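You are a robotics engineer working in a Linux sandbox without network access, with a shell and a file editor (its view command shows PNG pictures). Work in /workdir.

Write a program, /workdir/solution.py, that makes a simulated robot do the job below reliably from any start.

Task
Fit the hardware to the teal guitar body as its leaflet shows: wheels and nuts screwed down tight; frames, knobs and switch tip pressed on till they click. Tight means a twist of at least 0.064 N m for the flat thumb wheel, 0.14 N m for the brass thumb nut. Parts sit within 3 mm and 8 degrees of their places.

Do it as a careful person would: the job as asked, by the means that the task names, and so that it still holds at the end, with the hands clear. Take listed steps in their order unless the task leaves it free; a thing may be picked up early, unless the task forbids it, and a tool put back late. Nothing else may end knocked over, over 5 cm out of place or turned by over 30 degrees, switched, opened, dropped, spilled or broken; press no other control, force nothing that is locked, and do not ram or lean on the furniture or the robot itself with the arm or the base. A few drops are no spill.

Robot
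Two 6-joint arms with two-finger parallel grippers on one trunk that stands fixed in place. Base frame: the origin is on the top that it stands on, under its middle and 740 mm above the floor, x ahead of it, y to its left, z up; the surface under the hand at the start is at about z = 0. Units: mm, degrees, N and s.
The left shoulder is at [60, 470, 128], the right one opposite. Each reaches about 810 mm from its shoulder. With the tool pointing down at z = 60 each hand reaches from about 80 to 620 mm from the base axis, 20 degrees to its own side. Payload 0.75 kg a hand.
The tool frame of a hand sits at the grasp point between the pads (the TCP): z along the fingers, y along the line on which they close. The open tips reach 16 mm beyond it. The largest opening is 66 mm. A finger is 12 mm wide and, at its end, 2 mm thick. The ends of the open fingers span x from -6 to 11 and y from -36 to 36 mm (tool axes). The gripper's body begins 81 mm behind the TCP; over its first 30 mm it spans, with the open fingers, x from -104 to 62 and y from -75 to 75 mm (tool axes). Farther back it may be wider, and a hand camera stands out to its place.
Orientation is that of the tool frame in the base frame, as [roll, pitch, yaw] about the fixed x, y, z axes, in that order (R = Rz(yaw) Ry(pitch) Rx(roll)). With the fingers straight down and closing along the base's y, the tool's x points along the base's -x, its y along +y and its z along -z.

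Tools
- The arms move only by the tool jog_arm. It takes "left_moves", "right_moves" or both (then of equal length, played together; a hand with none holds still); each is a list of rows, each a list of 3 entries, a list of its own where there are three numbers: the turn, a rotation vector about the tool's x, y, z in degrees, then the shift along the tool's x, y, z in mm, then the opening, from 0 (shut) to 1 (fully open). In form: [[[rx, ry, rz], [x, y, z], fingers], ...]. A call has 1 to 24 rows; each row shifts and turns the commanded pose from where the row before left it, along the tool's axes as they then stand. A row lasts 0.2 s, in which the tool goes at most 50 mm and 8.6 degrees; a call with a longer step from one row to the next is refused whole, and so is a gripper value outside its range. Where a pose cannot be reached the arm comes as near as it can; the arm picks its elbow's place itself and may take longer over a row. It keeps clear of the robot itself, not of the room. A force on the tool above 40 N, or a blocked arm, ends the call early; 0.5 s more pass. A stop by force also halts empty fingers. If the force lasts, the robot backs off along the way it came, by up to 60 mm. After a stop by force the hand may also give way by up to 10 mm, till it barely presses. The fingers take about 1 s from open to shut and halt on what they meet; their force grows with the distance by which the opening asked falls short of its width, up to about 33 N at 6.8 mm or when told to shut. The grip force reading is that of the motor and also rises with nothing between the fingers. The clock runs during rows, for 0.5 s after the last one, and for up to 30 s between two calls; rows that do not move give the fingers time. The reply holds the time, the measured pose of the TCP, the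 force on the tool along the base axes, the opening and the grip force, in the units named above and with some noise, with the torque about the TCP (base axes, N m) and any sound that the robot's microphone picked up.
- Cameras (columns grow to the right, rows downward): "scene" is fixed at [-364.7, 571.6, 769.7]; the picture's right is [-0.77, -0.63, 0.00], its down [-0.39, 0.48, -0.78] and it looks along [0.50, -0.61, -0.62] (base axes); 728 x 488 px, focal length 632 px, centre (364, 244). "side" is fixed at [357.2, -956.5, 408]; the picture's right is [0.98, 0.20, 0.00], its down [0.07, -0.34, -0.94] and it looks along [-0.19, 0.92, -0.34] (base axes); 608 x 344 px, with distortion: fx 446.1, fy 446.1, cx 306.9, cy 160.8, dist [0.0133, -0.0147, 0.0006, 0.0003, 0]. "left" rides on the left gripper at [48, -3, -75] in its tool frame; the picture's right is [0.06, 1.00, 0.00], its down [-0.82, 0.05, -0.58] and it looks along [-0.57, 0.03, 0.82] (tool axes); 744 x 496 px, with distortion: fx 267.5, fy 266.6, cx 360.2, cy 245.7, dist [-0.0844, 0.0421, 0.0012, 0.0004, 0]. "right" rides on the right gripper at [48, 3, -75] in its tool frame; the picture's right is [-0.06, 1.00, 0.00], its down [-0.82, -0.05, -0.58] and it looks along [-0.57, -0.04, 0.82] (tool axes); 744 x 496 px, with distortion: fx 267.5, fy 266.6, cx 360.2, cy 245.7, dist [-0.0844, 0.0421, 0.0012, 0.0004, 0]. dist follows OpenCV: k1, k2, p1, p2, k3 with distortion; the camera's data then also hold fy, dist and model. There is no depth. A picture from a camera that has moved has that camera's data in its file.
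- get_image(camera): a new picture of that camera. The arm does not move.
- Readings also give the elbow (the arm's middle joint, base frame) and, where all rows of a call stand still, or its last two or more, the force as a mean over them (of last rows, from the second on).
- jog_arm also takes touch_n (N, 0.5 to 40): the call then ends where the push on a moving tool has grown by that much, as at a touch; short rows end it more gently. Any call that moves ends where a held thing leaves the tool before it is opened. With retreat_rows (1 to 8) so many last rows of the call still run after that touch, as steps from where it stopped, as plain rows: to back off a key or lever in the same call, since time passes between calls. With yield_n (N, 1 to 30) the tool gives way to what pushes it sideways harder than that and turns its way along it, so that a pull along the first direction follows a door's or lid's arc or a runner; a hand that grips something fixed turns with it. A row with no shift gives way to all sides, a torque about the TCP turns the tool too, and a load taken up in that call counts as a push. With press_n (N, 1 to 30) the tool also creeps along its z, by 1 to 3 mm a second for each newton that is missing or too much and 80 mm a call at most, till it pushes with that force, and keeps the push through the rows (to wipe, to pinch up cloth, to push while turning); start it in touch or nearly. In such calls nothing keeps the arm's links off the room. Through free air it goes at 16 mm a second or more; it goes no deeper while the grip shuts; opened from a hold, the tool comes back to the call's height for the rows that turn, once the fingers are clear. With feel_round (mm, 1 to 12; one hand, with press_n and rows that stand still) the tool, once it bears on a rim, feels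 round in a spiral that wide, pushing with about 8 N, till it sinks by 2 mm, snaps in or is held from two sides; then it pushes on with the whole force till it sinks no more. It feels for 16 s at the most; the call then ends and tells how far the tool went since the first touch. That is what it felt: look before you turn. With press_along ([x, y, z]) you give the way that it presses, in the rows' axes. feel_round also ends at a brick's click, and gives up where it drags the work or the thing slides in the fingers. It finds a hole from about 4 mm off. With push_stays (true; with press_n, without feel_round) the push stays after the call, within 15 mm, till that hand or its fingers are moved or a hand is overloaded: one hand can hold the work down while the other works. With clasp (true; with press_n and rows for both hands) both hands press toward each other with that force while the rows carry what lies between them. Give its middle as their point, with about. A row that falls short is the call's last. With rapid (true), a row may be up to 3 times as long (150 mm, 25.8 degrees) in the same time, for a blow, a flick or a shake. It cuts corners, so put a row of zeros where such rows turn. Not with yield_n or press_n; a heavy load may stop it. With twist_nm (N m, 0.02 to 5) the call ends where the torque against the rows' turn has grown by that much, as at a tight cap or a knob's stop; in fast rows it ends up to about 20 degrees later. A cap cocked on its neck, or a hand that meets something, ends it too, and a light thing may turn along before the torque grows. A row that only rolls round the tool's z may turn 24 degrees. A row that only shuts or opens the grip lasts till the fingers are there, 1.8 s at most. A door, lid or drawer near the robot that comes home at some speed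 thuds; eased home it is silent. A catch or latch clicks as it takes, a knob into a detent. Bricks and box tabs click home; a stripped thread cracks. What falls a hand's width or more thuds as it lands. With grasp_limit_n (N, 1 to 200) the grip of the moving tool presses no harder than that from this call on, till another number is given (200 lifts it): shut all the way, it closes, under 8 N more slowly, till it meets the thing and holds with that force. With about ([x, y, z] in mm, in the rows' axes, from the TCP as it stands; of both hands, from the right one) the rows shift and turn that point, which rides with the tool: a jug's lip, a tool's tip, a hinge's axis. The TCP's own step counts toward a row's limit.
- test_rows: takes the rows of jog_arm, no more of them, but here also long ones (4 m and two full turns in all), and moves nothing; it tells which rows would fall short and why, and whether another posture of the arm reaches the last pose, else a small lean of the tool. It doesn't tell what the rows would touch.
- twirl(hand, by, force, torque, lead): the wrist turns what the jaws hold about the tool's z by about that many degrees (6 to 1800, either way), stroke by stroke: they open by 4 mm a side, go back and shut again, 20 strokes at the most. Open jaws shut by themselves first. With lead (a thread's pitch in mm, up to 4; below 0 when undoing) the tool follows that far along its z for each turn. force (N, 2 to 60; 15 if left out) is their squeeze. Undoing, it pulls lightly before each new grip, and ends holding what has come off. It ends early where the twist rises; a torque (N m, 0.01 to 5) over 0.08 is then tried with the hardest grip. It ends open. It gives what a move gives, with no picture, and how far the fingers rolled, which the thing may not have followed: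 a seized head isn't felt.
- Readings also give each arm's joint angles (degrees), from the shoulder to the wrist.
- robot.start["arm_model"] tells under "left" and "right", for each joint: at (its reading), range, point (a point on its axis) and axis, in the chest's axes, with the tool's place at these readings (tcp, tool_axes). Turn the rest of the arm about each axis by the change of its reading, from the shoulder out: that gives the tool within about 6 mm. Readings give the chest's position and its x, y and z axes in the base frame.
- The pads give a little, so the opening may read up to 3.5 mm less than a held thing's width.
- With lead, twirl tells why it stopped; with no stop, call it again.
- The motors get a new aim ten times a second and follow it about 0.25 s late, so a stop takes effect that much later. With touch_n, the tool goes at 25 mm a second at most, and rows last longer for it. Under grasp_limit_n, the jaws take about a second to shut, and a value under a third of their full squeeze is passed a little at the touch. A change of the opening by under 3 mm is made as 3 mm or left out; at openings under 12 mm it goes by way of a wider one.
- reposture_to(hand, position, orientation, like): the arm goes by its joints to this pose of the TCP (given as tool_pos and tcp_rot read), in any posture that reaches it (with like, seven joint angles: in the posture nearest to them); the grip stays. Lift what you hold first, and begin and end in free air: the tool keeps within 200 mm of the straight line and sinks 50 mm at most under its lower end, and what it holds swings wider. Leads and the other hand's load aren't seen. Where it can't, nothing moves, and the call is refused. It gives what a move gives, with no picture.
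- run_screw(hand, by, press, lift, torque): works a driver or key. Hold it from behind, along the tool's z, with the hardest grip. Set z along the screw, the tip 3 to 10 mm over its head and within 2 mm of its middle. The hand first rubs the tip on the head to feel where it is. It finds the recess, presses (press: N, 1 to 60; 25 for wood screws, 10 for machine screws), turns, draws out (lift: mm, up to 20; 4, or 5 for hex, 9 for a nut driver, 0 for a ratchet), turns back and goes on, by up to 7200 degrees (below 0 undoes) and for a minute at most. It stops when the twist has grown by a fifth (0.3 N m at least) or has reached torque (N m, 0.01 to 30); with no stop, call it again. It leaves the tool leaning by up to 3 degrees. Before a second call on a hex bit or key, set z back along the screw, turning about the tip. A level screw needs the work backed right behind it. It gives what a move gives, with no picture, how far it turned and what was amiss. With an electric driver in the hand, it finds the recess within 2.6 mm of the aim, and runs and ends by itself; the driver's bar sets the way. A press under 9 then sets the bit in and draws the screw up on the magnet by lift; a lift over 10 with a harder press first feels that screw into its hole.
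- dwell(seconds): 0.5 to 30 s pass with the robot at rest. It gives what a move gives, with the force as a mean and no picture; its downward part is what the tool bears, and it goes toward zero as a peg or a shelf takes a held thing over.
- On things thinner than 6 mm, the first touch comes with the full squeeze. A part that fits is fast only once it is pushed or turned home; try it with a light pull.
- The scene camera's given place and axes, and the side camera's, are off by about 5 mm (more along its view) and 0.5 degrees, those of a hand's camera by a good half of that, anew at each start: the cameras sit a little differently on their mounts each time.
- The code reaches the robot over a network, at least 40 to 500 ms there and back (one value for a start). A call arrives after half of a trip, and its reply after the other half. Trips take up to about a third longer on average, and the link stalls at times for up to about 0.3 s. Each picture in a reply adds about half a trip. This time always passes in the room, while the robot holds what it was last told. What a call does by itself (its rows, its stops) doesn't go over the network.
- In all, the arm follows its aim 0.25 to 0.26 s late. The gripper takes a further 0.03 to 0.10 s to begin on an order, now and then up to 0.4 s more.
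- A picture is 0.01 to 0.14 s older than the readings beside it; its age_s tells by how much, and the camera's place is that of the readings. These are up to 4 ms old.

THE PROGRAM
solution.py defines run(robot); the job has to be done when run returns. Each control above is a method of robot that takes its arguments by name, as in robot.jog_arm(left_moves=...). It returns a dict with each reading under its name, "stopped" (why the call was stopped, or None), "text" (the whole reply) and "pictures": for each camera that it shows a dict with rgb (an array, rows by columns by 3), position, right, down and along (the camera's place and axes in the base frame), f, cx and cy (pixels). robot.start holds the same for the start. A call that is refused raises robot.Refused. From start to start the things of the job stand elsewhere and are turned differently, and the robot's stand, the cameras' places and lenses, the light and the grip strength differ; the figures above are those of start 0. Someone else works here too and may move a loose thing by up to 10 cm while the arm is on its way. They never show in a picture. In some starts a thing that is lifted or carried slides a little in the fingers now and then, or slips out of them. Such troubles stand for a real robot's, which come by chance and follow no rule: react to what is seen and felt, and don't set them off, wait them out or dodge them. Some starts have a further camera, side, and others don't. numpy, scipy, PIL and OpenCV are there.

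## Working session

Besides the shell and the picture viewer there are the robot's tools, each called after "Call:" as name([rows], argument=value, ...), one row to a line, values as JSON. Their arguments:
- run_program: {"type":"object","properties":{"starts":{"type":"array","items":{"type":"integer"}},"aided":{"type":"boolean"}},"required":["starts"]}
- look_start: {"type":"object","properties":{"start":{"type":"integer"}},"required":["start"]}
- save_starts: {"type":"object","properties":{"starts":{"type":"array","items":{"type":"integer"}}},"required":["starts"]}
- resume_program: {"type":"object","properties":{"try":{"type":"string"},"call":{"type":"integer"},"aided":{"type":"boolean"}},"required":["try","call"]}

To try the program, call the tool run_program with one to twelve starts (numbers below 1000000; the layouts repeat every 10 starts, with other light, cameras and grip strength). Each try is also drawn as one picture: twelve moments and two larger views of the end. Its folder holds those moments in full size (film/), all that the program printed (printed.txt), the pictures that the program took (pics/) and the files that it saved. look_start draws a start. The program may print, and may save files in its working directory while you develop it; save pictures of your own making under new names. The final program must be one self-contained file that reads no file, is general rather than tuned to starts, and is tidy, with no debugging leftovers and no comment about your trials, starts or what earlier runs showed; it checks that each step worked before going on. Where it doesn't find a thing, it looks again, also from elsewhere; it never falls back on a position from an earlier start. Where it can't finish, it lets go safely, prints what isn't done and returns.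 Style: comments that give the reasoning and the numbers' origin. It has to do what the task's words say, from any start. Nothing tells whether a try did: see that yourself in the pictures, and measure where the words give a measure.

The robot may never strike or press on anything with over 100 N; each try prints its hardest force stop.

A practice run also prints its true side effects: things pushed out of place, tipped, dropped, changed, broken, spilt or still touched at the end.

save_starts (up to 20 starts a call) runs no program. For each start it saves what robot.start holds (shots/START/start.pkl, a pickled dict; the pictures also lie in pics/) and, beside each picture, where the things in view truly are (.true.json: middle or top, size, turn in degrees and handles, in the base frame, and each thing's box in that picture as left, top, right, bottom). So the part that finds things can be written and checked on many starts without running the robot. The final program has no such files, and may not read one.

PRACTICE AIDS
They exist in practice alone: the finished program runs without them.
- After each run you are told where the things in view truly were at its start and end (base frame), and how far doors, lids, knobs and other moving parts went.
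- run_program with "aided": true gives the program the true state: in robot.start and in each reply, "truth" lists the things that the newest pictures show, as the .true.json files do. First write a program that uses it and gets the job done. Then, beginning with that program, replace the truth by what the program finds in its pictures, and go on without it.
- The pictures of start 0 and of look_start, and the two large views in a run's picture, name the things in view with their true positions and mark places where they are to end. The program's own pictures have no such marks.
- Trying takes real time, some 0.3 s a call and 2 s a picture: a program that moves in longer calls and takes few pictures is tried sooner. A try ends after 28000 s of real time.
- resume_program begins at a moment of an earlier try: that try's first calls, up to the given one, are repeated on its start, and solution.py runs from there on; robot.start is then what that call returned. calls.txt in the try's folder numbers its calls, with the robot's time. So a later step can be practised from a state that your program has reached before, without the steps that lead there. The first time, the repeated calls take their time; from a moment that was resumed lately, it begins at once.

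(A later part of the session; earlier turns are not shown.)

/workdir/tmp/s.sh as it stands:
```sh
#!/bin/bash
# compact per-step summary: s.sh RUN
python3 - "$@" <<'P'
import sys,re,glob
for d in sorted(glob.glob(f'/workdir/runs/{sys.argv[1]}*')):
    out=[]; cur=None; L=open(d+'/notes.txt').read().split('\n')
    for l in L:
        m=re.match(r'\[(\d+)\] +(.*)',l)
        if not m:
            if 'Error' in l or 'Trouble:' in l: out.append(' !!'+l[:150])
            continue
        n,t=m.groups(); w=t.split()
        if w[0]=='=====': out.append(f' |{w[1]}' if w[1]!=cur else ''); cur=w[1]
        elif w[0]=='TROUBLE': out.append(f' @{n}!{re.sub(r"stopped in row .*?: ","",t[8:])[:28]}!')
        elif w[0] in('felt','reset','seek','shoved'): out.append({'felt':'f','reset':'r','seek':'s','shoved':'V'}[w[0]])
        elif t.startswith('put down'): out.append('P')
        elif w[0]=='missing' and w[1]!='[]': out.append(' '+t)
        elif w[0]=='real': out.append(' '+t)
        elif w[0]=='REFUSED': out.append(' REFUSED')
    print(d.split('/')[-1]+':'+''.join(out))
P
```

```bash
cd /workdir; bash tmp/s.sh 034; grep -h "DROP" runs/034_*/notes.txt | sed 's/(.*) T/T/' | cut -c1-90; grep "plan \|TROUBLE\|seek\|spot\|put down\|shut" runs/034_start148/notes.txt | awk -F'[][]' '$2>150' | sed 's/ tool ([^)]*)//; s/pickup//; s/\] T\[.*//' | cut -c1-140 | head -60
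```

```text
034_start148: |0s @173!dropped!sVsVsVsVsVsVsVsPP |1Vs @561!dropped!s real 705 cpu 124
034_start149: |0Vs @183!dropped!sPsPsPP |1 @396!dropped!sf @442!it did not go onto its place! real 607 cpu 77
034_start150: |0s @173!dropped!s |1 @247!dropped!sPP real 468 cpu 58
034_start151: |0 @152!dropped!s |1 @216!the held thing left the tool!s @254!dropped!s real 362 cpu 50
034_start154: |0 @152!dropped!s |1 @221!dropped!s REFUSEDrf @272!it did not go onto its place! real 363 cpu 47
034_start157: |0 @152!dropped!ssPP |1Vs @321!dropped!s real 450 cpu 65
[173] DROP 100 T[116.0, 94.0] yaw -80.0 tilt 90 z [0.0, 38.0]
[561] DROP 70 T[118.0, 260.0] yaw -144.0 tilt 0 z [0.0, 34.0]
[183] DROP 100 T[89.0, 231.0] yaw -126.0 tilt 90 z [0.0, 38.0]
[396] DROP 70 T[87.0, 107.0] yaw -42.0 tilt 0 z [0.0, 34.0]
[173] DROP 70 T[94.0, 169.0] yaw 77.0 tilt 0 z [0.0, 34.0]
[247] DROP 100 T[270.0, 266.0] yaw -179.0 tilt 90 z [0.0, 38.0]
[152] DROP 70 T[325.0, 228.0] yaw -28.0 tilt 0 z [0.0, 34.0]
[254] DROP 100 T[216.0, 264.0] yaw 3.0 tilt 0 z [0.0, 34.0]
[152] DROP 70 T[125.0, 189.0] yaw 81.0 tilt 0 z [0.0, 34.0]
[221] DROP 100 T[268.0, 401.0] yaw -55.0 tilt 0 z [0.0, 34.0]
[152] DROP 100 T[255.0, 327.0] yaw 101.0 tilt 90 z [0.0, 38.0]
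[321] DROP 70 T[112.0, 218.0] yaw -107.0 tilt 0 z [0.0, 34.0]
[152] seek silver  ['(141.0 135.8 -1.2|0.1 0.4 51.6)'
[153] plan silver  left 0.7 (141.0 135.8 -1.2|0.1 0.4 51.6) fit 
[155] spot (-0.20 1.20 -1.11|-0.06 0.02 0.13) z -2.5 1.01 272 T[140.0, 136.0] yaw -128.0 tilt 0 z [0.0, 34.0]
[158] spot (0.06 0.21 0.14|0.13 0.06 -0.03) z -2.3 0.96 272 T[140.0, 136.0] yaw -128.0 tilt 0 z [0.0, 34.0]
[164] shut 37.2 [-1.44  0.5  -1.22]
[173] TROUBLE dropped
[192] seek silver  ['(117.2 93.1 33.4|-179.7 -0.7 -135.5)'
[194] plan silver  left 1.9 (117.2 93.1 33.4|-179.7 -0.7 -135.5) shove (157.2 113.1 33.4|-179.7 -0.7 -135.5)
[196] spot (-2.60 0.06 -2.55|0.05 -0.06 -0.05) z 1.5 0.84 104 T[116.0, 94.0] yaw -80.0 tilt 90 z [0.0, 38.0]
[199] spot (0.29 0.18 1.03|-0.06 -0.07 -0.03) z 0.5 0.87 104 T[116.0, 94.0] yaw -80.0 tilt 90 z [0.0, 38.0]
[205] shut 33.9 [-0.75 -0.12 -1.1 ]
[224] seek silver  ['(157.9 130.4 16.7|56.6 -89.7 1.2)'
[226] plan silver  left 0.4 (157.9 130.4 16.7|56.6 -89.7 1.2) shove (197.9 150.4 16.7|56.6 -89.7 1.2)
[228] spot (-0.61 -0.81 0.08|0.21 0.11 -0.48) z -3.1 1.19 108 T[147.0, 116.0] yaw -107.0 tilt 90 z [0.0, 38.0]
[231] spot (-0.25 0.59 0.53|0.33 0.09 0.41) z -3.1 1.07 108 T[147.0, 116.0] yaw -107.0 tilt 90 z [0.0, 38.0]
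[236] shut 33.3 [-0.67 -1.01 -0.22]
[255] seek silver  ['(159.8 139.6 16.1|38.4 -89.7 13.4)'
[257] plan silver  left 0.4 (159.8 139.6 16.1|38.4 -89.7 13.4) shove (199.8 159.6 16.1|38.4 -89.7 13.4)
[259] spot (0.08 -1.18 -0.03|-0.45 0.00 -0.35) z -2.9 1.19 108 T[148.0, 127.0] yaw -128.0 tilt 90 z [0.0, 38.0]
[262] spot (0.39 0.30 0.25|0.14 0.05 1.22) z -2.6 1.14 108 T[148.0, 127.0] yaw -128.0 tilt 90 z [0.0, 38.0]
[270] shut 33.3 [ 2.35 -0.01 -1.47]
[289] seek silver  ['(162.4 149.3 15.9|20.8 -89.5 24.8)'
[291] plan silver  left 0.4 (162.4 149.3 15.9|20.8 -89.5 24.8) shove (202.4 169.3 15.9|20.8 -89.5 24.8)
[293] spot (0.18 -1.39 -0.15|-0.97 0.22 0.58) z -3.0 1.34 108 T[149.0, 138.0] yaw -134.0 tilt 90 z [0.0, 38.0]
[296] spot (0.00 -0.45 0.20|-0.07 0.14 0.69) z -3.3 1.27 108 T[149.0, 138.0] yaw -134.0 tilt 90 z [0.0, 38.0]
[301] shut 33.3 [-0.09  0.8  -0.43]
[320] seek silver  ['(165.8 155.8 16.2|30.5 -89.5 8.2)'
[322] plan silver  left 0.4 (165.8 155.8 16.2|30.5 -89.5 8.2) shove (165.8 195.8 16.2|30.5 -89.5 8.2)
[324] spot (-0.11 -0.93 0.33|-0.02 0.25 0.53) z -2.8 1.35 108 T[150.0, 146.0] yaw -140.0 tilt 90 z [0.0, 38.0]
[327] spot (-0.08 -0.24 0.20|-0.02 0.07 0.70) z -3.3 1.2 108 T[150.0, 146.0] yaw -140.0 tilt 90 z [0.0, 38.0]
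[334] shut 33.3 [-0.02 -0.22 -0.87]
[353] seek silver  ['(165.7 195.9 16.2|15.2 -89.5 23.3)'
[355] plan silver  left 0.1 (165.7 195.9 16.2|15.2 -89.5 23.3) shove (205.7 195.9 16.2|15.2 -89.5 23.3)
[357] spot (-2.73 -3.55 0.16|0.64 0.12 0.49) z -5.5 0.99 108 T[150.0, 186.0] yaw -141.0 tilt 90 z [0.0, 38.0]
[360] spot (0.89 0.50 1.00|-0.44 0.09 -0.14) z -4.5 1.12 107 T[150.0, 186.0] yaw -141.0 tilt 90 z [0.0, 38.0]
[365] shut 33.3 [ 0.78 -0.05 -0.61]
[384] seek silver  ['(168.5 199.5 17.1|2.2 -89.6 34.6)'
[386] plan silver  left 0.1 (168.5 199.5 17.1|2.2 -89.6 34.6) shove (208.5 199.5 17.1|2.2 -89.6 34.6)
[388] spot (-2.06 -0.55 1.48|0.54 -0.07 0.52) z -4.0 1.01 108 T[151.0, 191.0] yaw -142.0 tilt 90 z [0.0, 38.0]
[391] spot (-2.91 1.89 -0.43|-0.63 0.07 -0.00) z -6.9 1.0 107 T[151.0, 191.0] yaw -142.0 tilt 90 z [0.0, 38.0]
[397] shut 33.3 [-0.87  1.3   0.62]
[416] seek silver  ['(169.4 205.1 17.4|-72.7 -89.9 105.6)'
[417] plan silver  left 21.7 (169.4 205.1 17.4|-72.7 -89.9 105.6) regrip (458.5 225.3 34.8|-90.0 -0.0 30.0)
[420] spot (0.53 0.80 2.64|0.03 0.15 -0.46) z -1.0 1.28 112 T[152.0, 196.0] yaw -146.0 tilt 90 z [0.0, 38.0]
[423] spot (0.19 0.35 0.15|-0.06 -0.33 -0.20) z -1.0 1.35 106 T[152.0, 196.0] yaw -146.0 tilt 90 z [0.0, 38.0]
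[428] shut 33.3 [-0.74  0.07 -0.76]
[443] put down (458.5 225.3 34.8|-90.0 -0.0 30.0) sunk 5.1 True
[447] plan silver  left 10.3 (459.7 225.2 34.8|-90.0 -0.0 30.0) regrip (270.0 360.0 0.0|0.0 0.0 -150.0)
[450] spot (-1.15 -0.56 0.47|0.37 -1.03 0.16) z -0.8 1.27 299 T[449.0, 246.0] yaw -150.0 tilt 90 z [0.0, 70.0]
[453] spot (-0.27 0.35 -0.60|0.64 0.32 -0.12) z -0.8 1.36 298 T[449.0, 246.0] yaw -150.0 tilt 90 z [0.0, 70.0]
[458] shut 37.2 [-0.94  0.29 -0.25]
[470] put down (270.0 360.0 0.0|0.0 0.0 -150.0) sunk 2.2 True
[474] plan silver  left 0.0 (268.7 359.4 0.0|0.0 0.0 -150.0) fit 
[476] spot (0.40 1.20 -1.76|-1.14 -0.13 0.84) z -2.5 1.18 291 T[264.0, 361.0] yaw -149.0 tilt 0 z [0.0, 34.0]
[479] spot (-0.11 -0.36 0.47|-0.34 -0.05 -0.09) z -2.2 1.19 292 T[264.0, 361.0] yaw -149.0 tilt 0 z [0.0, 34.0]
[484] shut 37.2 [-0.02  1.08 -0.37]
[511] plan black  left 1.6 (97.8 297.9 -0.8|-0.2 0.2 13.2) shove (137.8 277.9 -0.8|-0.2 0.2 13.2)
[513] spot (0.55 -1.46 -0.62|0.44 -0.05 0.00) z -1.6 0.99 272 T[95.0, 297.0] yaw -166.0 tilt 0 z [0.0, 34.0]
[516] spot (-0.08 0.61 0.67|0.68 -0.10 0.17) z -1.3 1.1 272 T[95.0, 297.0] yaw -166.0 tilt 0 z [0.0, 34.0]
[522] shut 37.8 [-0.75  1.41 -0.47]
```

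```bash
cd /workdir; ls; cat mk.sh; wc -l src/*
```

```text
__pycache__
dev
mk.sh
o_0000_176.jpg
o_0000_201.jpg
o_0000_209.jpg
o_0000_244.jpg
o_0000_281.jpg
o_0000_320.jpg
o_0000_367.jpg
o_0000_398.jpg
o_0000_413.jpg
o_0000_422.jpg
o_0000_470.jpg
old
pics
runs
shots
solution.py
src
start0
tmp
#!/bin/bash
# usage: mk.sh [dev script]  -> builds solution.py (without a script: the final file, with the #D lines stripped)
cd /workdir
if [ -z "$1" ]; then cat src/[0-9]*.py | grep -v '#D$' > solution.py; else cat src/[0-9]*.py dev/harness.py "$@" > solution.py; fi
python3 -m py_compile solution.py && wc -l solution.py
    80 src/1_base.py
   157 src/2_shapes.py
   156 src/3_models.py
   285 src/4_vision.py
   360 src/5_arm.py
   350 src/6_plan.py
   472 src/7_find.py
   609 src/8_job.py
  2469 total
```

```bash
cd /workdir; cat src/8_job.py
```

```text
# ---------------------------------------------------------------- the job

# Body points, camera yaws and distances for the survey; each arm looks at its own half.
SURVEY_VIEWS = {
    "right": [((0, -40), 45, 260), ((0, -70), 100, 200), ((-70, -60), 0, 190), ((30, -60), 60, 165),
              ((-80, -90), 130, 165)],
    "left": [((0, 110), -45, 260), ((0, 90), -100, 200), ((-60, 110), 0, 190), ((50, 120), -60, 165),
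             ((-60, 100), -130, 165)]}
ASTRAY = 5.0          # a hand that is this far to the side of its aim has slid off the post
STROKE = 160 * DEG    # the last joint turns this far each way, 20 degrees short of its stops
# The twist reading holds 0.09 to 0.14 N m of friction; beyond that, these leave more than is asked.
TIGHT = {THUMB_WHEEL: 0.25, THUMB_NUT: 0.31}

# These look the same upside down.  One that has had a fall and then will not go on is taken to be so.
TWO_FACED = (THUMB_WHEEL, THUMB_NUT, BLACK_KNOB, GOLD_KNOB)


def level(T):
    return standing(*T[:2, 3], BODY_HEIGHT, heading(T))


def over_seat(step, height):
    """The pose, in the body's axes, of a step's part with its underside at this height."""
    return standing(*step.at, height, step.yaw)


class Job:
    def __init__(self, robot):
        self.robot, self.bench = robot, None
        self.sounds = []
        self.arms = [Arm(robot, side, self.sounds) for side in ("right", "left")]
        self.arm = self.arms[0]   # the one at work
        self.body = None          # the body's pose in its last picture
        # The kind of part that it holds, that part's pose in the tool's axes and its width between the jaws.
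        self.held = self.grip = self.span = None
        self.taken_at = None      # where that part was when the jaws shut on it
        self.offers = 0           # how often the part has been brought to its place in this grip
        self.placed = False       # whether the present step's part is on its post or in its cavity
        self.thread = None        # the angle that a part which has caught its thread has yet to turn
        self.lost = None          # the point at which a part went missing, till it is looked for

    # -------- getting about and looking

    def go(self, arm, T):
        """Travel with one arm, after the other has made way."""
        terrain = self.bench.terrain()
        if arm is not self.arm:
            travel(self.arm, terrain, parking(self.arm))
        self.arm = arm
        load = apply(self.grip, corner_points(self.held.shape)) if self.held else np.zeros((0, 3))
        travel(arm, terrain, T, load)

    def view(self, arm, point, distance, yaw=0.0, pitch=0.0):
        """A list with a picture of the point, which is empty if the arm cannot get to see it."""
        if not self.held:
            arm.opening = FULL_OPENING
        try:
            if arm is not self.arm:
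                self.go(self.arm, parking(self.arm))
            self.go(arm, viewpoint(arm, self.bench.terrain(), np.array(point, float), distance, yaw, pitch))
        except NoWay:
            return []
        return [arm.look()]

    def survey(self):
        """Find the cameras' mounts, the body, the joints' offsets and the leaflet."""
        for arm in self.arms:
            self.arm, arm.offsets = arm, np.zeros(6)
            first = find_mount(arm.snap(), arm.told_mount, arm.width)
            arm.follow([parking(arm)])
            second = find_mount(arm.snap(), arm.told_mount, arm.width)
            arm.mount, support = max(first, second, key=lambda found: found[1])
            note(arm.side, 'mount', round(first[1], 2), round(second[1], 2), fv(inv(first[0]) @ second[0]))   #D
            if support < 0.4:
                raise Trouble(f"the {arm.side} hand's camera does not show its fingers")
        scene = Picture(self.robot.get_image(camera="scene")["pictures"]["scene"])
        survey = Survey(self.arms, search_body(scene))
        self.bench = Bench(self.arms, survey.body)
        card_views = []
        for arm in self.arms:
            sights = 0
            for at, yaw, distance in SURVEY_VIEWS[arm.side] * 2:
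                for picture in self.view(arm, apply(survey.body, (*at, 0)), distance, yaw * DEG):
                    found = spot_body_roughly(picture, survey.body if sights else search_body(picture))
                    if found.support > 0.7:
                        survey.add(arm, picture, found)
                        self.bench.body, sights = level(survey.body), sights + 1
                    else: note('survey', arm.side, fv(inv(survey.body) @ found.pose), round(found.support, 2))   #D
                if sights == len(SURVEY_VIEWS[arm.side]):
                    break
            if sights < 2:
                raise Trouble(f"the {arm.side} hand's camera does not find the guitar")
            side, behind = np.sign(arm.shoulder[1]), survey.body[0, 3] + 240
            card_views += self.view(arm, (behind, 90 * side, 90), 330, -20 * DEG * side, -35 * DEG)
        for picture in card_views:
            picture.arm.locate(picture)
        self.bench.find_card(card_views)
        note('body', fmt(self.bench.body), 'card', fmt(self.bench.card), [arm.offsets / DEG for arm in self.arms])   #D

    def find_body(self):
        """Look for the body anew, from high over where it was."""
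        for yaw in np.array([45, 100, 0]) * DEG * -np.sign(self.arm.shoulder[1]):
            for picture in self.view(self.arm, self.bench.body[:3, 3], 280, yaw):
                start = search_body(picture)
                found = spot_body_roughly(picture, start, self.bench.fitted(start))
                note('find body', fmt(found.pose), round(found.support, 2))   #D
                if found.support > 0.6:
                    self.bench.body = level(found.pose)
                    return

    def scan(self, yaw=0.0, distance=240):
        """Pictures of the bench on both sides of the guitar, and between it and the trunk."""
        pictures = []
        for arm in sorted(self.arms, key=lambda arm: arm is not self.arm):
            side = np.sign(arm.shoulder[1])
            row = [(x, 305 * side - 25) for x in range(610, 0, -65)]
            for at in row + [(70, 170 * side), (140, 130 * side), (110, 50 * side)]:
                pictures += self.view(arm, (*at, 0), distance, -yaw * side, 15 * DEG)
        return pictures

    def look_around(self, point, radius=50):
        """Pictures from all round a point, with the nearer arm."""
        arm = min(self.arms, key=lambda arm: norm(arm.shoulder - point))
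        ring = np.array([(1, 0), (0, 1), (-1, 0), (0, -1), (0, 0)]) * radius + point[:2]
        return [picture for i, at in enumerate(ring)
                for picture in self.view(arm, (*at, 0), 215, (i % 3 - 1) * 30 * DEG, 10 * DEG)]

    def seek(self, kind):
        """Find the missing parts of a kind: first where one was lost, then all over."""
        bench, point = self.bench, self.lost
        searches = [lambda: self.look_around(bench.body[:3, 3], 90) + self.scan(),
                    lambda: self.scan(50 * DEG, 200)]
        if point is not None:
            searches[:0] = [lambda: self.look_around(point), lambda: self.look_around(point, 120)]
            bench.fallen[kind] = max(point[2], bench.fallen.get(kind, 0))
        for search_there in searches:
            pictures = search_there()
            for picture in pictures: keep(picture, 'seek', side=picture.arm.side)   #D
            bench.find_parts(pictures, last_resort=search_there is searches[-1])
            self.lost = None
            note('seek', kind.name, [fmt(part.pose) for part in bench.spare(kind)], truth_of(kind))   #D
            if not bench.missing(kind):
                break
        if not bench.spare(kind):
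            raise Stuck("it is nowhere to be seen")

    # -------- taking up and putting down

    def forget(self, part):
        """Have a part looked for anew, where it last was."""
        self.bench.loose.remove(part)
        self.lost = middle(part.kind, part.pose)

    def plan(self, step):
        """The spare part that is easiest to bring to a step's place, and its next transfer."""
        options = [(plan(self.arms, self.bench, part, step), part) for part in self.bench.spare(step.kind)]
        way, part = min(options, key=lambda option: option[0].cost)
        if not np.isfinite(way.cost):
            way = plan_shove(self.arms, self.bench, part)
        if way is None:
            self.bench.doubted.append(part)
            self.forget(part)
            raise Stuck("it lies where no hand can take it")
        note('plan', part.kind.name, way.arm.side, round(way.cost, 1), fmt(part.pose), 'tool', fmt(way.pick @ DOWN), way.purpose, way.purpose != 'fit' and fmt(way.goal) or '')   #D
        return part, way

    def fetch(self, step):
        """Get a part into a hand that can fit it, with new grips on the way if need be."""
        for _ in range(10):
            if self.lost is not None or not self.bench.spare(step.kind):
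                self.seek(step.kind)
            part, way = self.plan(step)
            if not self.grasp(part, way):
                continue
            if way.purpose == "shove":
                self.shove(way)
                continue
            self.arm.move(shift(z=30) @ self.arm.tool, 8)
            self.check_grip()
            if way.purpose == "fit":
                return
            self.put_down(way.goal)
        raise Trouble("it could not be got into a hand")

    def grasp(self, part, way):
        """Shut the fingers on a part; False if a close look calls for a new plan."""
        arm, kind, bench = way.arm, part.kind, self.bench
        part.pose, hold = way.start, inv(way.start) @ way.pick
        arm.opening = way.opening
        self.go(arm, shift(z=PICK_RISE) @ way.pick)
        floors = bench.floors(part)
        # The scan's pictures place a part to 10 mm, this hand's first one to 1 mm.
        for reach in (14, 3):
            picture = arm.look()
            found = spot(picture, kind, part.pose, reach, floors)
            note('spot', fv(inv(part.pose) @ found.pose), 'z %.1f' % underside(kind, found.pose), round(found.support / kind.clarity, 2), found.count, truth_of(kind, found.pose))   #D
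            crop(picture, [(kind.shape, found.pose)], middle(kind, found.pose), 'spot', P=found.pose)   #D
            # A long part that has been moved lengthwise still half matches, and so does one in deep
            # shadow; the latter is found at the same spot again.  A circle matches a third at most.
            circle = kind.spins == ROUND and flat(found.pose)
            if found.support < (0.52 if circle or bench.doubts(kind, part.pose) else 0.75) * kind.clarity:
                bench.doubted.append(part)
                bench.missed.append(way.pick)
                self.forget(part)
                return False
            turned, part.pose = norm(to_vector(inv(part.pose) @ found.pose)[3:]), found.pose
            if turned > 12 * DEG or not (self.has_room(arm, part.pose @ hold) and arm.allows(part.pose @ hold)):
                return False
            if reach > 3:
                arm.move(shift(z=22) @ part.pose @ hold)
        # From here on the fingers may move it, so after any trouble it has to be looked for.
        self.forget(part)
        bench.missed.append(part.pose @ hold)
        arm.ease(part.pose @ hold)
        note('at grip', arm.miss(part.pose @ hold))   #D
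        self.shut(kind, part.pose, way.span, way.opening if way.purpose == "shove" else way.span + 3)
        note('shut', arm.width, arm.miss(part.pose @ hold))   #D
        bench.missed.pop()
        self.lost, self.offers = None, 0
        return True

    def shut(self, kind, T, span, widest):
        self.arm.set_fingers(0)
        self.held, self.grip, self.span = kind, squared(kind, inv(self.arm.tool) @ T), span
        self.taken_at = self.arm.tool @ self.grip
        self.check_grip()
        if self.arm.width > widest:
            self.let_go()
            raise Trouble("the fingers have caught something else")

    def holding(self):
        """The pads give by up to 3.5 mm; jaws that are closer than that hold nothing."""
        return self.arm.width > max(self.span - 5, self.span / 2)

    def check_grip(self):
        if not self.holding():
            raise Trouble("it is not between the fingers")

    def shove(self, way):
        """Draw a pinched part across the bench, just clear of it, and let it go there."""
        arm, start = self.arm, self.arm.tool
        end = shift(*way.goal[:3, 3] - way.start[:3, 3]) @ start
        up, over = shift(z=4) @ start, shift(z=4) @ end
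        try:
            arm.follow([up] + arm.line(over, 8, up) + [end], touching=True)
            note('shoved', arm.miss(end), arm.force, arm.width)   #D
        finally:   # a pinch is no grip to go on with
            self.lost = apply(arm.tool, PAD)
            self.let_go()

    def see_held(self, pictures):
        """Add a picture to those of the held part, and fit its pose between the fingers in all."""
        self.check_grip()
        pictures.append(self.arm.look())
        found = spot_in_hand(pictures, self.held, self.grip)
        note('in hand', fv(shift(*-PAD) @ found.pose @ inv(self.grip) @ shift(*PAD)), round(found.support, 2), found.count, 'w', self.arm.width)   #D
        if norm(middle(self.held, found.pose) - middle(self.held, self.grip)) > 2:   # it has slid
            self.grip = found.pose
        return found

    def has_room(self, arm, tool):
        """Whether a planned pose still does after a close look has changed it."""
        terrain = self.bench.terrain()
        return arm.reaches(tool) and terrain.room(terrain.wide, tool[None], HAND_POINTS)[0] > 0

    def suiting(self, goals, rise):
        """Of these poses for the held part and all their spins, the one that suits its grip best."""
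        kind, terrain = self.held, self.bench.terrain()
        goals = np.concatenate([spun(kind, goal) for goal in goals])
        cost, _ = effort(self.arm, terrain, kind, goals @ inv(self.grip), kind.width + SHUT_GAP, rise)
        return goals[cost.argmin()] if np.isfinite(cost.min()) else None

    def spot_for_held(self, wanted):
        """Where to put the held part down: at the wanted pose, if there is one and the grip allows."""
        kind, taken, seen = self.held, self.grip, self.see_held([]).pose
        options = [] if wanted is None else [(seen, [wanted])]
        if options and norm(to_vector(inv(taken) @ seen)[3:]) < 12 * DEG:
            options.append((taken, [wanted]))   # set down so little askew, it falls flat by itself
        # One that has turned too far in the fingers to be laid flat is set on its lowest corner.
        free, hanging = free_spots(self.bench.terrain(), kind), resting(kind, pose((DOWN @ seen)[:3, :3]))
        for grip, goals in options + [(seen, free), (seen, [shift(*T[:2, 3]) @ hanging for T in free])]:
            self.grip = grip
< truncated lines 285-316 >
...tted(np.eye(4)), hiding, reach)
        note('  body', fv(inv(body @ seat) @ found.pose @ seat), round(found.support, 2), found.count)   #D
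        if found.support < 0.5:
            crop(picture, [(BODY, found.pose)], found.pose[:3, 3], 'nobody') if 0 else keep(picture, 'nobody', B=body)   #D
            self.find_body()
            raise Trouble("the guitar is not where it was")
        self.body, self.bench.body = found.pose, level(found.pose)
        if step.kind is not CREAM_FRAME or self.placed:
            return self.body @ seat
        # A frame has to go over its pickup, which has a millimetre of play in its cavity.
        pickup = self.body @ seat @ shift(z=-CAVITY_DEPTH)
        found = fit([picture], PICKUP, pickup, (0.7, 0.7, 0.1, 0.003, 0.003, 0.02), hiding, (3, 2, 1.5))
        note('  pickup', fv(inv(pickup) @ found.pose), round(found.support, 2))   #D
        return found.pose @ shift(z=CAVITY_DEPTH)

    def align(self, step):
        """Bring the held part over its place; returns its pose when seated.

        Part and place are measured in one picture, so the arm's own errors drop out.
        """
        arm, above = self.arm, step.entry - step.seat
        self.offers += 1
        goal = self.suiting([self.bench.seat(step)], above + HOVERS[0])
        if self.offers > 3 and step.kind in TWO_FACED and step.kind in self.bench.fallen:
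            self.grip = self.grip @ shift(z=step.kind.height) @ turn(0, np.pi)
        if goal is None or self.offers > 3:
            self.put_down()
            raise Trouble("the grip does not suit the place")
        self.body, seat = self.bench.body, inv(self.bench.body) @ goal
        self.go(arm, shift(z=above + HOVERS[0]) @ goal @ inv(self.grip))
        pictures = []
        for height in HOVERS:
            found = self.see_held(pictures)
            picture, hiding = pictures[-1], [(step.kind.shape, pictures[-1].tool @ found.pose)]
            goal = self.see_place(picture, step, seat, hiding, 12 if height == HOVERS[0] else 0)
            if height in (HOVERS[0], HOVERS[-1]): crop(picture, hiding + [(BODY, self.body)] + self.bench.fitted(self.body), middle(step.kind, hiding[0][1]), 'align', P=hiding[0][1], B=self.body, G=self.grip)   #D
            # A part on a thread has to turn about the hand's own axis.
            askew = step.finish == "screw" and lean(DOWN @ found.pose) > 5 * DEG
            tool = goal @ inv(found.pose)
            if found.support < 0.6 * step.kind.clarity or askew or not self.has_room(arm, tool):
                self.put_down()
                raise Trouble("it has turned in the fingers")
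            if height > HOVERS[-1]:
                arm.move(shift(z=above + HOVERS[len(pictures)]) @ tool)
        self.grip = found.pose
        return goal

    def insert(self, step, goal):
        """Lower the held part onto its post or into its cavity, till it rests."""
        arm, depth = self.arm, step.entry - step.rest
        entry = shift(z=step.entry - step.seat) @ goal @ inv(self.grip)
        deepest = depth + (3 if step.finish == "press" else 5)
        self.sounds.clear()
        arm.ease(shift(z=3) @ entry, heights=(0,), tolerance=(0.9, 0.9, 2.5))
        note('hover', arm.miss(entry))   #D
        sunk = arm.lower(entry, deepest)
        # A part's height between the fingers is known to 3 mm, which is all that a nut sinks.
        needed = depth - 3.5
        if step.kind is PICKGUARD:
            needed = depth - 2      # on one pin alone it gets half way
        elif step.finish == "press" or step.kind is SWITCH_RING:
            needed = 0.4 * depth    # well on its way; the fingertips may meet the body before the ring does
        if sunk < min(needed, 3.5) or (sunk < 1.5 and self.offers > 1):
            needed += min(sunk, 0)
            arm.feel()
            note('felt', arm.miss(entry), arm.force)   #D
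            if norm(arm.miss(entry)[:2]) < ASTRAY:
                sunk = arm.lower(shift(*arm.miss(entry)[:2]) @ entry, deepest)
        note('lowered', arm.miss(entry), 'of %.1f' % depth, truth_of(step.kind, goal))   #D
        self.check_grip()
        beside = norm(arm.miss(entry)[:2]) > ASTRAY or (sunk > deepest and step.finish != "press")
        if sunk < needed or beside:
            raise Trouble("it did not go onto its place")
        self.placed = True

    def regrip(self, step):
        """Take hold of a part on its post from straight above; on a thread, turned back for a stroke."""
        arm, kind = self.arm, step.kind
        height = step.rest if self.thread is None else step.seat + max(self.thread, 0) / (2 * np.pi)
        seat = over_seat(step, height)
        hold = shift(z=kind.grip) @ DOWN @ shift(*-PAD)
        # Any wider, the fingers would sweep the frame beside a wheel.
        opening = kind.width + (8 if kind is THUMB_WHEEL else 13)
        if self.held:
            arm.relax()
            arm.set_fingers(opening)
            self.held = None
            arm.roll(-STROKE - arm.q[5], self.grip[0, 3])
        else:
            self.body, hold = self.bench.body, turn(2, ACROSS) @ hold
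            tools, roll = spun(kind, self.body @ seat) @ hold, -STROKE * (step.finish == "screw")
            costs = {arm: strain(arm, tools, 25) + np.abs(arm.angles(tools)[:, 5] - roll)
                     for arm in self.arms}
            arm = min(costs, key=lambda arm: costs[arm].min())
            arm.opening = opening
            self.go(arm, shift(z=25) @ tools[costs[arm].argmin()])
        place = self.see_place(arm.look(), step, seat, [(kind.shape, self.body @ seat)], 6)
        spin = heading(inv(place) @ arm.tool @ inv(hold))
        place = place @ turn(2, spin if kind.spins == ROUND else spin - wrap(spin, np.pi))
        # From the pads' edge, 3 mm off their middle, the fingers walk off the part under load.
        off = apply(inv(place @ hold) @ arm.tool, PAD) - PAD
        note('regrip', off, truth_of(kind, place))   #D
        if np.any(np.abs(off) > (2, 2.5, 2)):
            arm.follow([shift(z=z) @ place @ hold for z in (12, 24, 24, 20) if z > -off[2] - 5])
            arm.ease(place @ hold)
            note('  again', apply(inv(place @ hold) @ arm.tool, PAD) - PAD)   #D
        self.shut(kind, place, kind.width, kind.width + 3)

    def clicked(self):
        """A catch snaps as it takes and pops as it lets go."""
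        sounds = re.findall("snap|click|pop", " ".join(self.sounds))
        return bool(sounds) and sounds[-1] != "pop"

    def press(self, step):
        """Push harder and harder till the part clicks; if it does not, once more in a new grip."""
        for last_try in (False, True):
            if not self.held:
                self.regrip(step)
            arm, start = self.arm, self.arm.tool
            # From about 28 N on, a part only slides in the fingers.
            for force in range(12, 29, 4):
                if self.clicked() or arm.force[2] > 28:
                    break
                arm.push(shift(z=arm.miss(start)[2]) @ start, force)
                note('push', force, arm.miss(start), arm.force, arm.width, self.sounds)   #D
                if not self.clicked() and norm(arm.miss(start)[:2]) > ASTRAY:
                    self.placed = False
                    raise Trouble("it has slid off its place")
            if last_try and not self.clicked():
                self.placed = False
                break
            self.let_go()
            if self.clicked():
                return
        raise Trouble("it did not click")

    def stroke(self, step, angle, **options):
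        """Turn the part by up to this angle, with a new grip if need be; False if the twist stops it."""
        # Fingers that slip walk off the part; those that hold stay within 4 mm.
        if (not self.held or STROKE - self.arm.q[5] < min(angle, 70 * DEG)
                or norm((self.arm.tool @ self.grip - self.taken_at)[:2, 3]) > 4.5):
            self.regrip(step)
        arm, before = self.arm, self.arm.q[5]
        free = arm.roll(min(angle, STROKE - before), self.grip[0, 3], **options)
        self.thread -= arm.q[5] - before
        self.check_grip()
        return free

    def catch_thread(self, step):
        """Give the part its first turn before letting go of it, and try it with a light pull."""
        if not self.held:
            self.regrip(step)
        arm, before = self.arm, self.arm.q[5]
        arm.roll(STROKE - before, self.grip[0, 3], twist_nm=0.1)
        if arm.tug():
            self.placed = False
            raise Trouble("it has not caught its thread")
        self.thread = (step.rest - step.seat) * 2 * np.pi - (arm.q[5] - before)

    def screw(self, step):
        """Turn a part down its thread, which has a pitch of 1 mm, and tighten it."""
        if self.thread is None:
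            self.catch_thread(step)
        # Fast strokes overshoot, so they end 30 degrees before the seat; the twist stop is a guard.
        for _ in range(12):
            if self.thread < 35 * DEG:
                break
            free = self.stroke(step, self.thread - 30 * DEG, twist_nm=0.1)
            note('stroke left %.0f tw %.2f w %.1f' % (self.thread / DEG, self.arm.twist, self.arm.width), self.arm.force, truth_of(step.kind, self.arm.tool))   #D
            if not free and self.thread < np.pi:
                break
        twists, doubted = [0, 0], False
        for _ in range(150):
            self.stroke(step, 3 * DEG)
            twists.append(self.arm.twist)
            # A single reading is noisy by 0.05 N m.
            if max(twists[-1] - 0.05, np.mean(twists[-3:])) > TIGHT[step.kind]:
                note('tight %.0f' % (self.thread / DEG), np.array(twists[-12:]), self.arm.width, 'x %.1f' % self.grip[0, 3], truth_of(step.kind, self.arm.tool))   #D
                self.let_go()
                # Long before the seat, the twist may come from a finger that has caught on something.
                if self.thread < 200 * DEG or doubted:
                    return
                twists, doubted = [0, 0], True
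        note('not tight', np.array(twists))   #D
        self.placed = not self.arm.tug()
        raise Trouble("it does not get tight")

    def examine(self, step):
        """Whether a step's part lies at its place, as seen from up to four sides.

        If not, it is put among the loose parts where it is seen, or else counted as lost.
        """
        kind, seat, seen = step.kind, over_seat(step, step.seat), []
        for yaw in (None, 70, -70, 0):
            self.body = self.bench.body
            point = middle(kind, self.body @ seat)
            for picture in [self.arm.look()] if yaw is None else self.view(self.arm, point, 150, yaw * DEG):
                place = self.see_place(picture, step, seat, [(kind.shape, self.body @ seat)], 6)
                found = spot_seated(picture, step, place, self.bench.fitted(self.body))
                off = inv(place) @ found.pose
                note('inspect', fv(off), round(found.support / kind.clarity, 2), found.count, truth_of(kind, place))   #D
                crop(picture, [(kind.shape, found.pose)], middle(kind, found.pose), 'done', P=found.pose, B=self.body)   #D
                if found.support > 0.7 * kind.clarity:
                    # A single picture gives the height to 2.5 mm and the tilt to 3 degrees.
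                    rims = corner_points(kind.shape)
                    rises = apply(off, rims)[:, 2] - rims[:, 2] - (step.rest - step.seat)
                    if (norm(off[:2, 3]) < 3 and off[2, 3] > -4 and rises.mean() < 2.5 and rises.max() < 5
                            and lean(off) < 6 * DEG):
                        self.lost = None
                        return True
                    seen.append(found)
        if seen:
            self.bench.loose.append(Part(kind, max(seen, key=lambda found: found.support).pose))
        self.lost = None if seen else point
        return False

    def mount(self, step):
        """Carry out a step, or go on with it from where trouble cut it short."""
        note('=====', STEPS.index(step), step.kind.name, self.held and 'held' or '', self.placed and 'placed' or '')   #D
        if not self.placed and self.lost is not None:
            # A part that left the hand right over its place may have fallen into it.
            self.placed = norm(self.lost[:2] - self.bench.seat(step)[:2, 3]) < 25 and self.examine(step)
        if not self.placed:
            self.thread = None
            if not self.held:
                self.fetch(step)
            self.insert(step, self.align(step))
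        if step.finish == "press":
            self.press(step)
        elif step.finish == "screw":
            self.screw(step)
        else:
            if self.held:
                self.let_go()
            self.placed = self.examine(step)
            if not self.placed:
                raise Trouble("it does not sit in its place")
        self.bench.done.append(step)
        self.placed, self.thread, self.lost = False, None, None

    def back_off(self):
        """After trouble, get the hand clear: with its part, if it has one that is not yet in place."""
        arm = self.arm
        arm.relax()
        if self.held and not self.holding():
            self.placed, self.lost = False, apply(arm.tool, PAD)
        if self.held and (self.placed or not self.holding()):
            self.let_go()
        elif arm.reaches(shift(z=30) @ arm.tool):
            arm.move(shift(z=30) @ arm.tool, 8)

    def persist(self, action, attempts):
        """Do something, again and again if it meets with trouble."""
        used = 0
        while True:
            try:
                if used:
                    self.back_off()
                return action()
            except Trouble as trouble:
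                note('TROUBLE', trouble)   #D
                used += trouble.weight
                if used >= attempts:
                    raise

    def withdraw(self):
        """End with empty hands, clear of the work."""
        if self.held:
            self.back_off()
        if self.held:
            self.put_down()
        if self.bench:
            self.go(self.arm, parking(self.arm))

    def run(self):
        steps = list(STEPS)
        try:
            self.persist(self.survey, 3)
            self.persist(lambda: self.bench.find_parts(self.scan()), 3)
            note('missing', [kind.name for kind in KINDS if self.bench.missing(kind)])   #D
            while steps:
                self.persist(lambda: self.mount(steps[0]), 14)
                steps.pop(0)
        except Exception as trouble:   # whatever it is, the hand has to let go and get clear
            print(f"Stopped at the {steps[0].kind.name}: {trouble}.")
            print("Not fitted:", ", ".join(step.kind.name for step in steps))
        try:
            self.persist(self.withdraw, 3)
        except Exception as trouble:
            print(f"The hand is not clear: {trouble}.")


def run(robot):
    Job(robot).run()
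```

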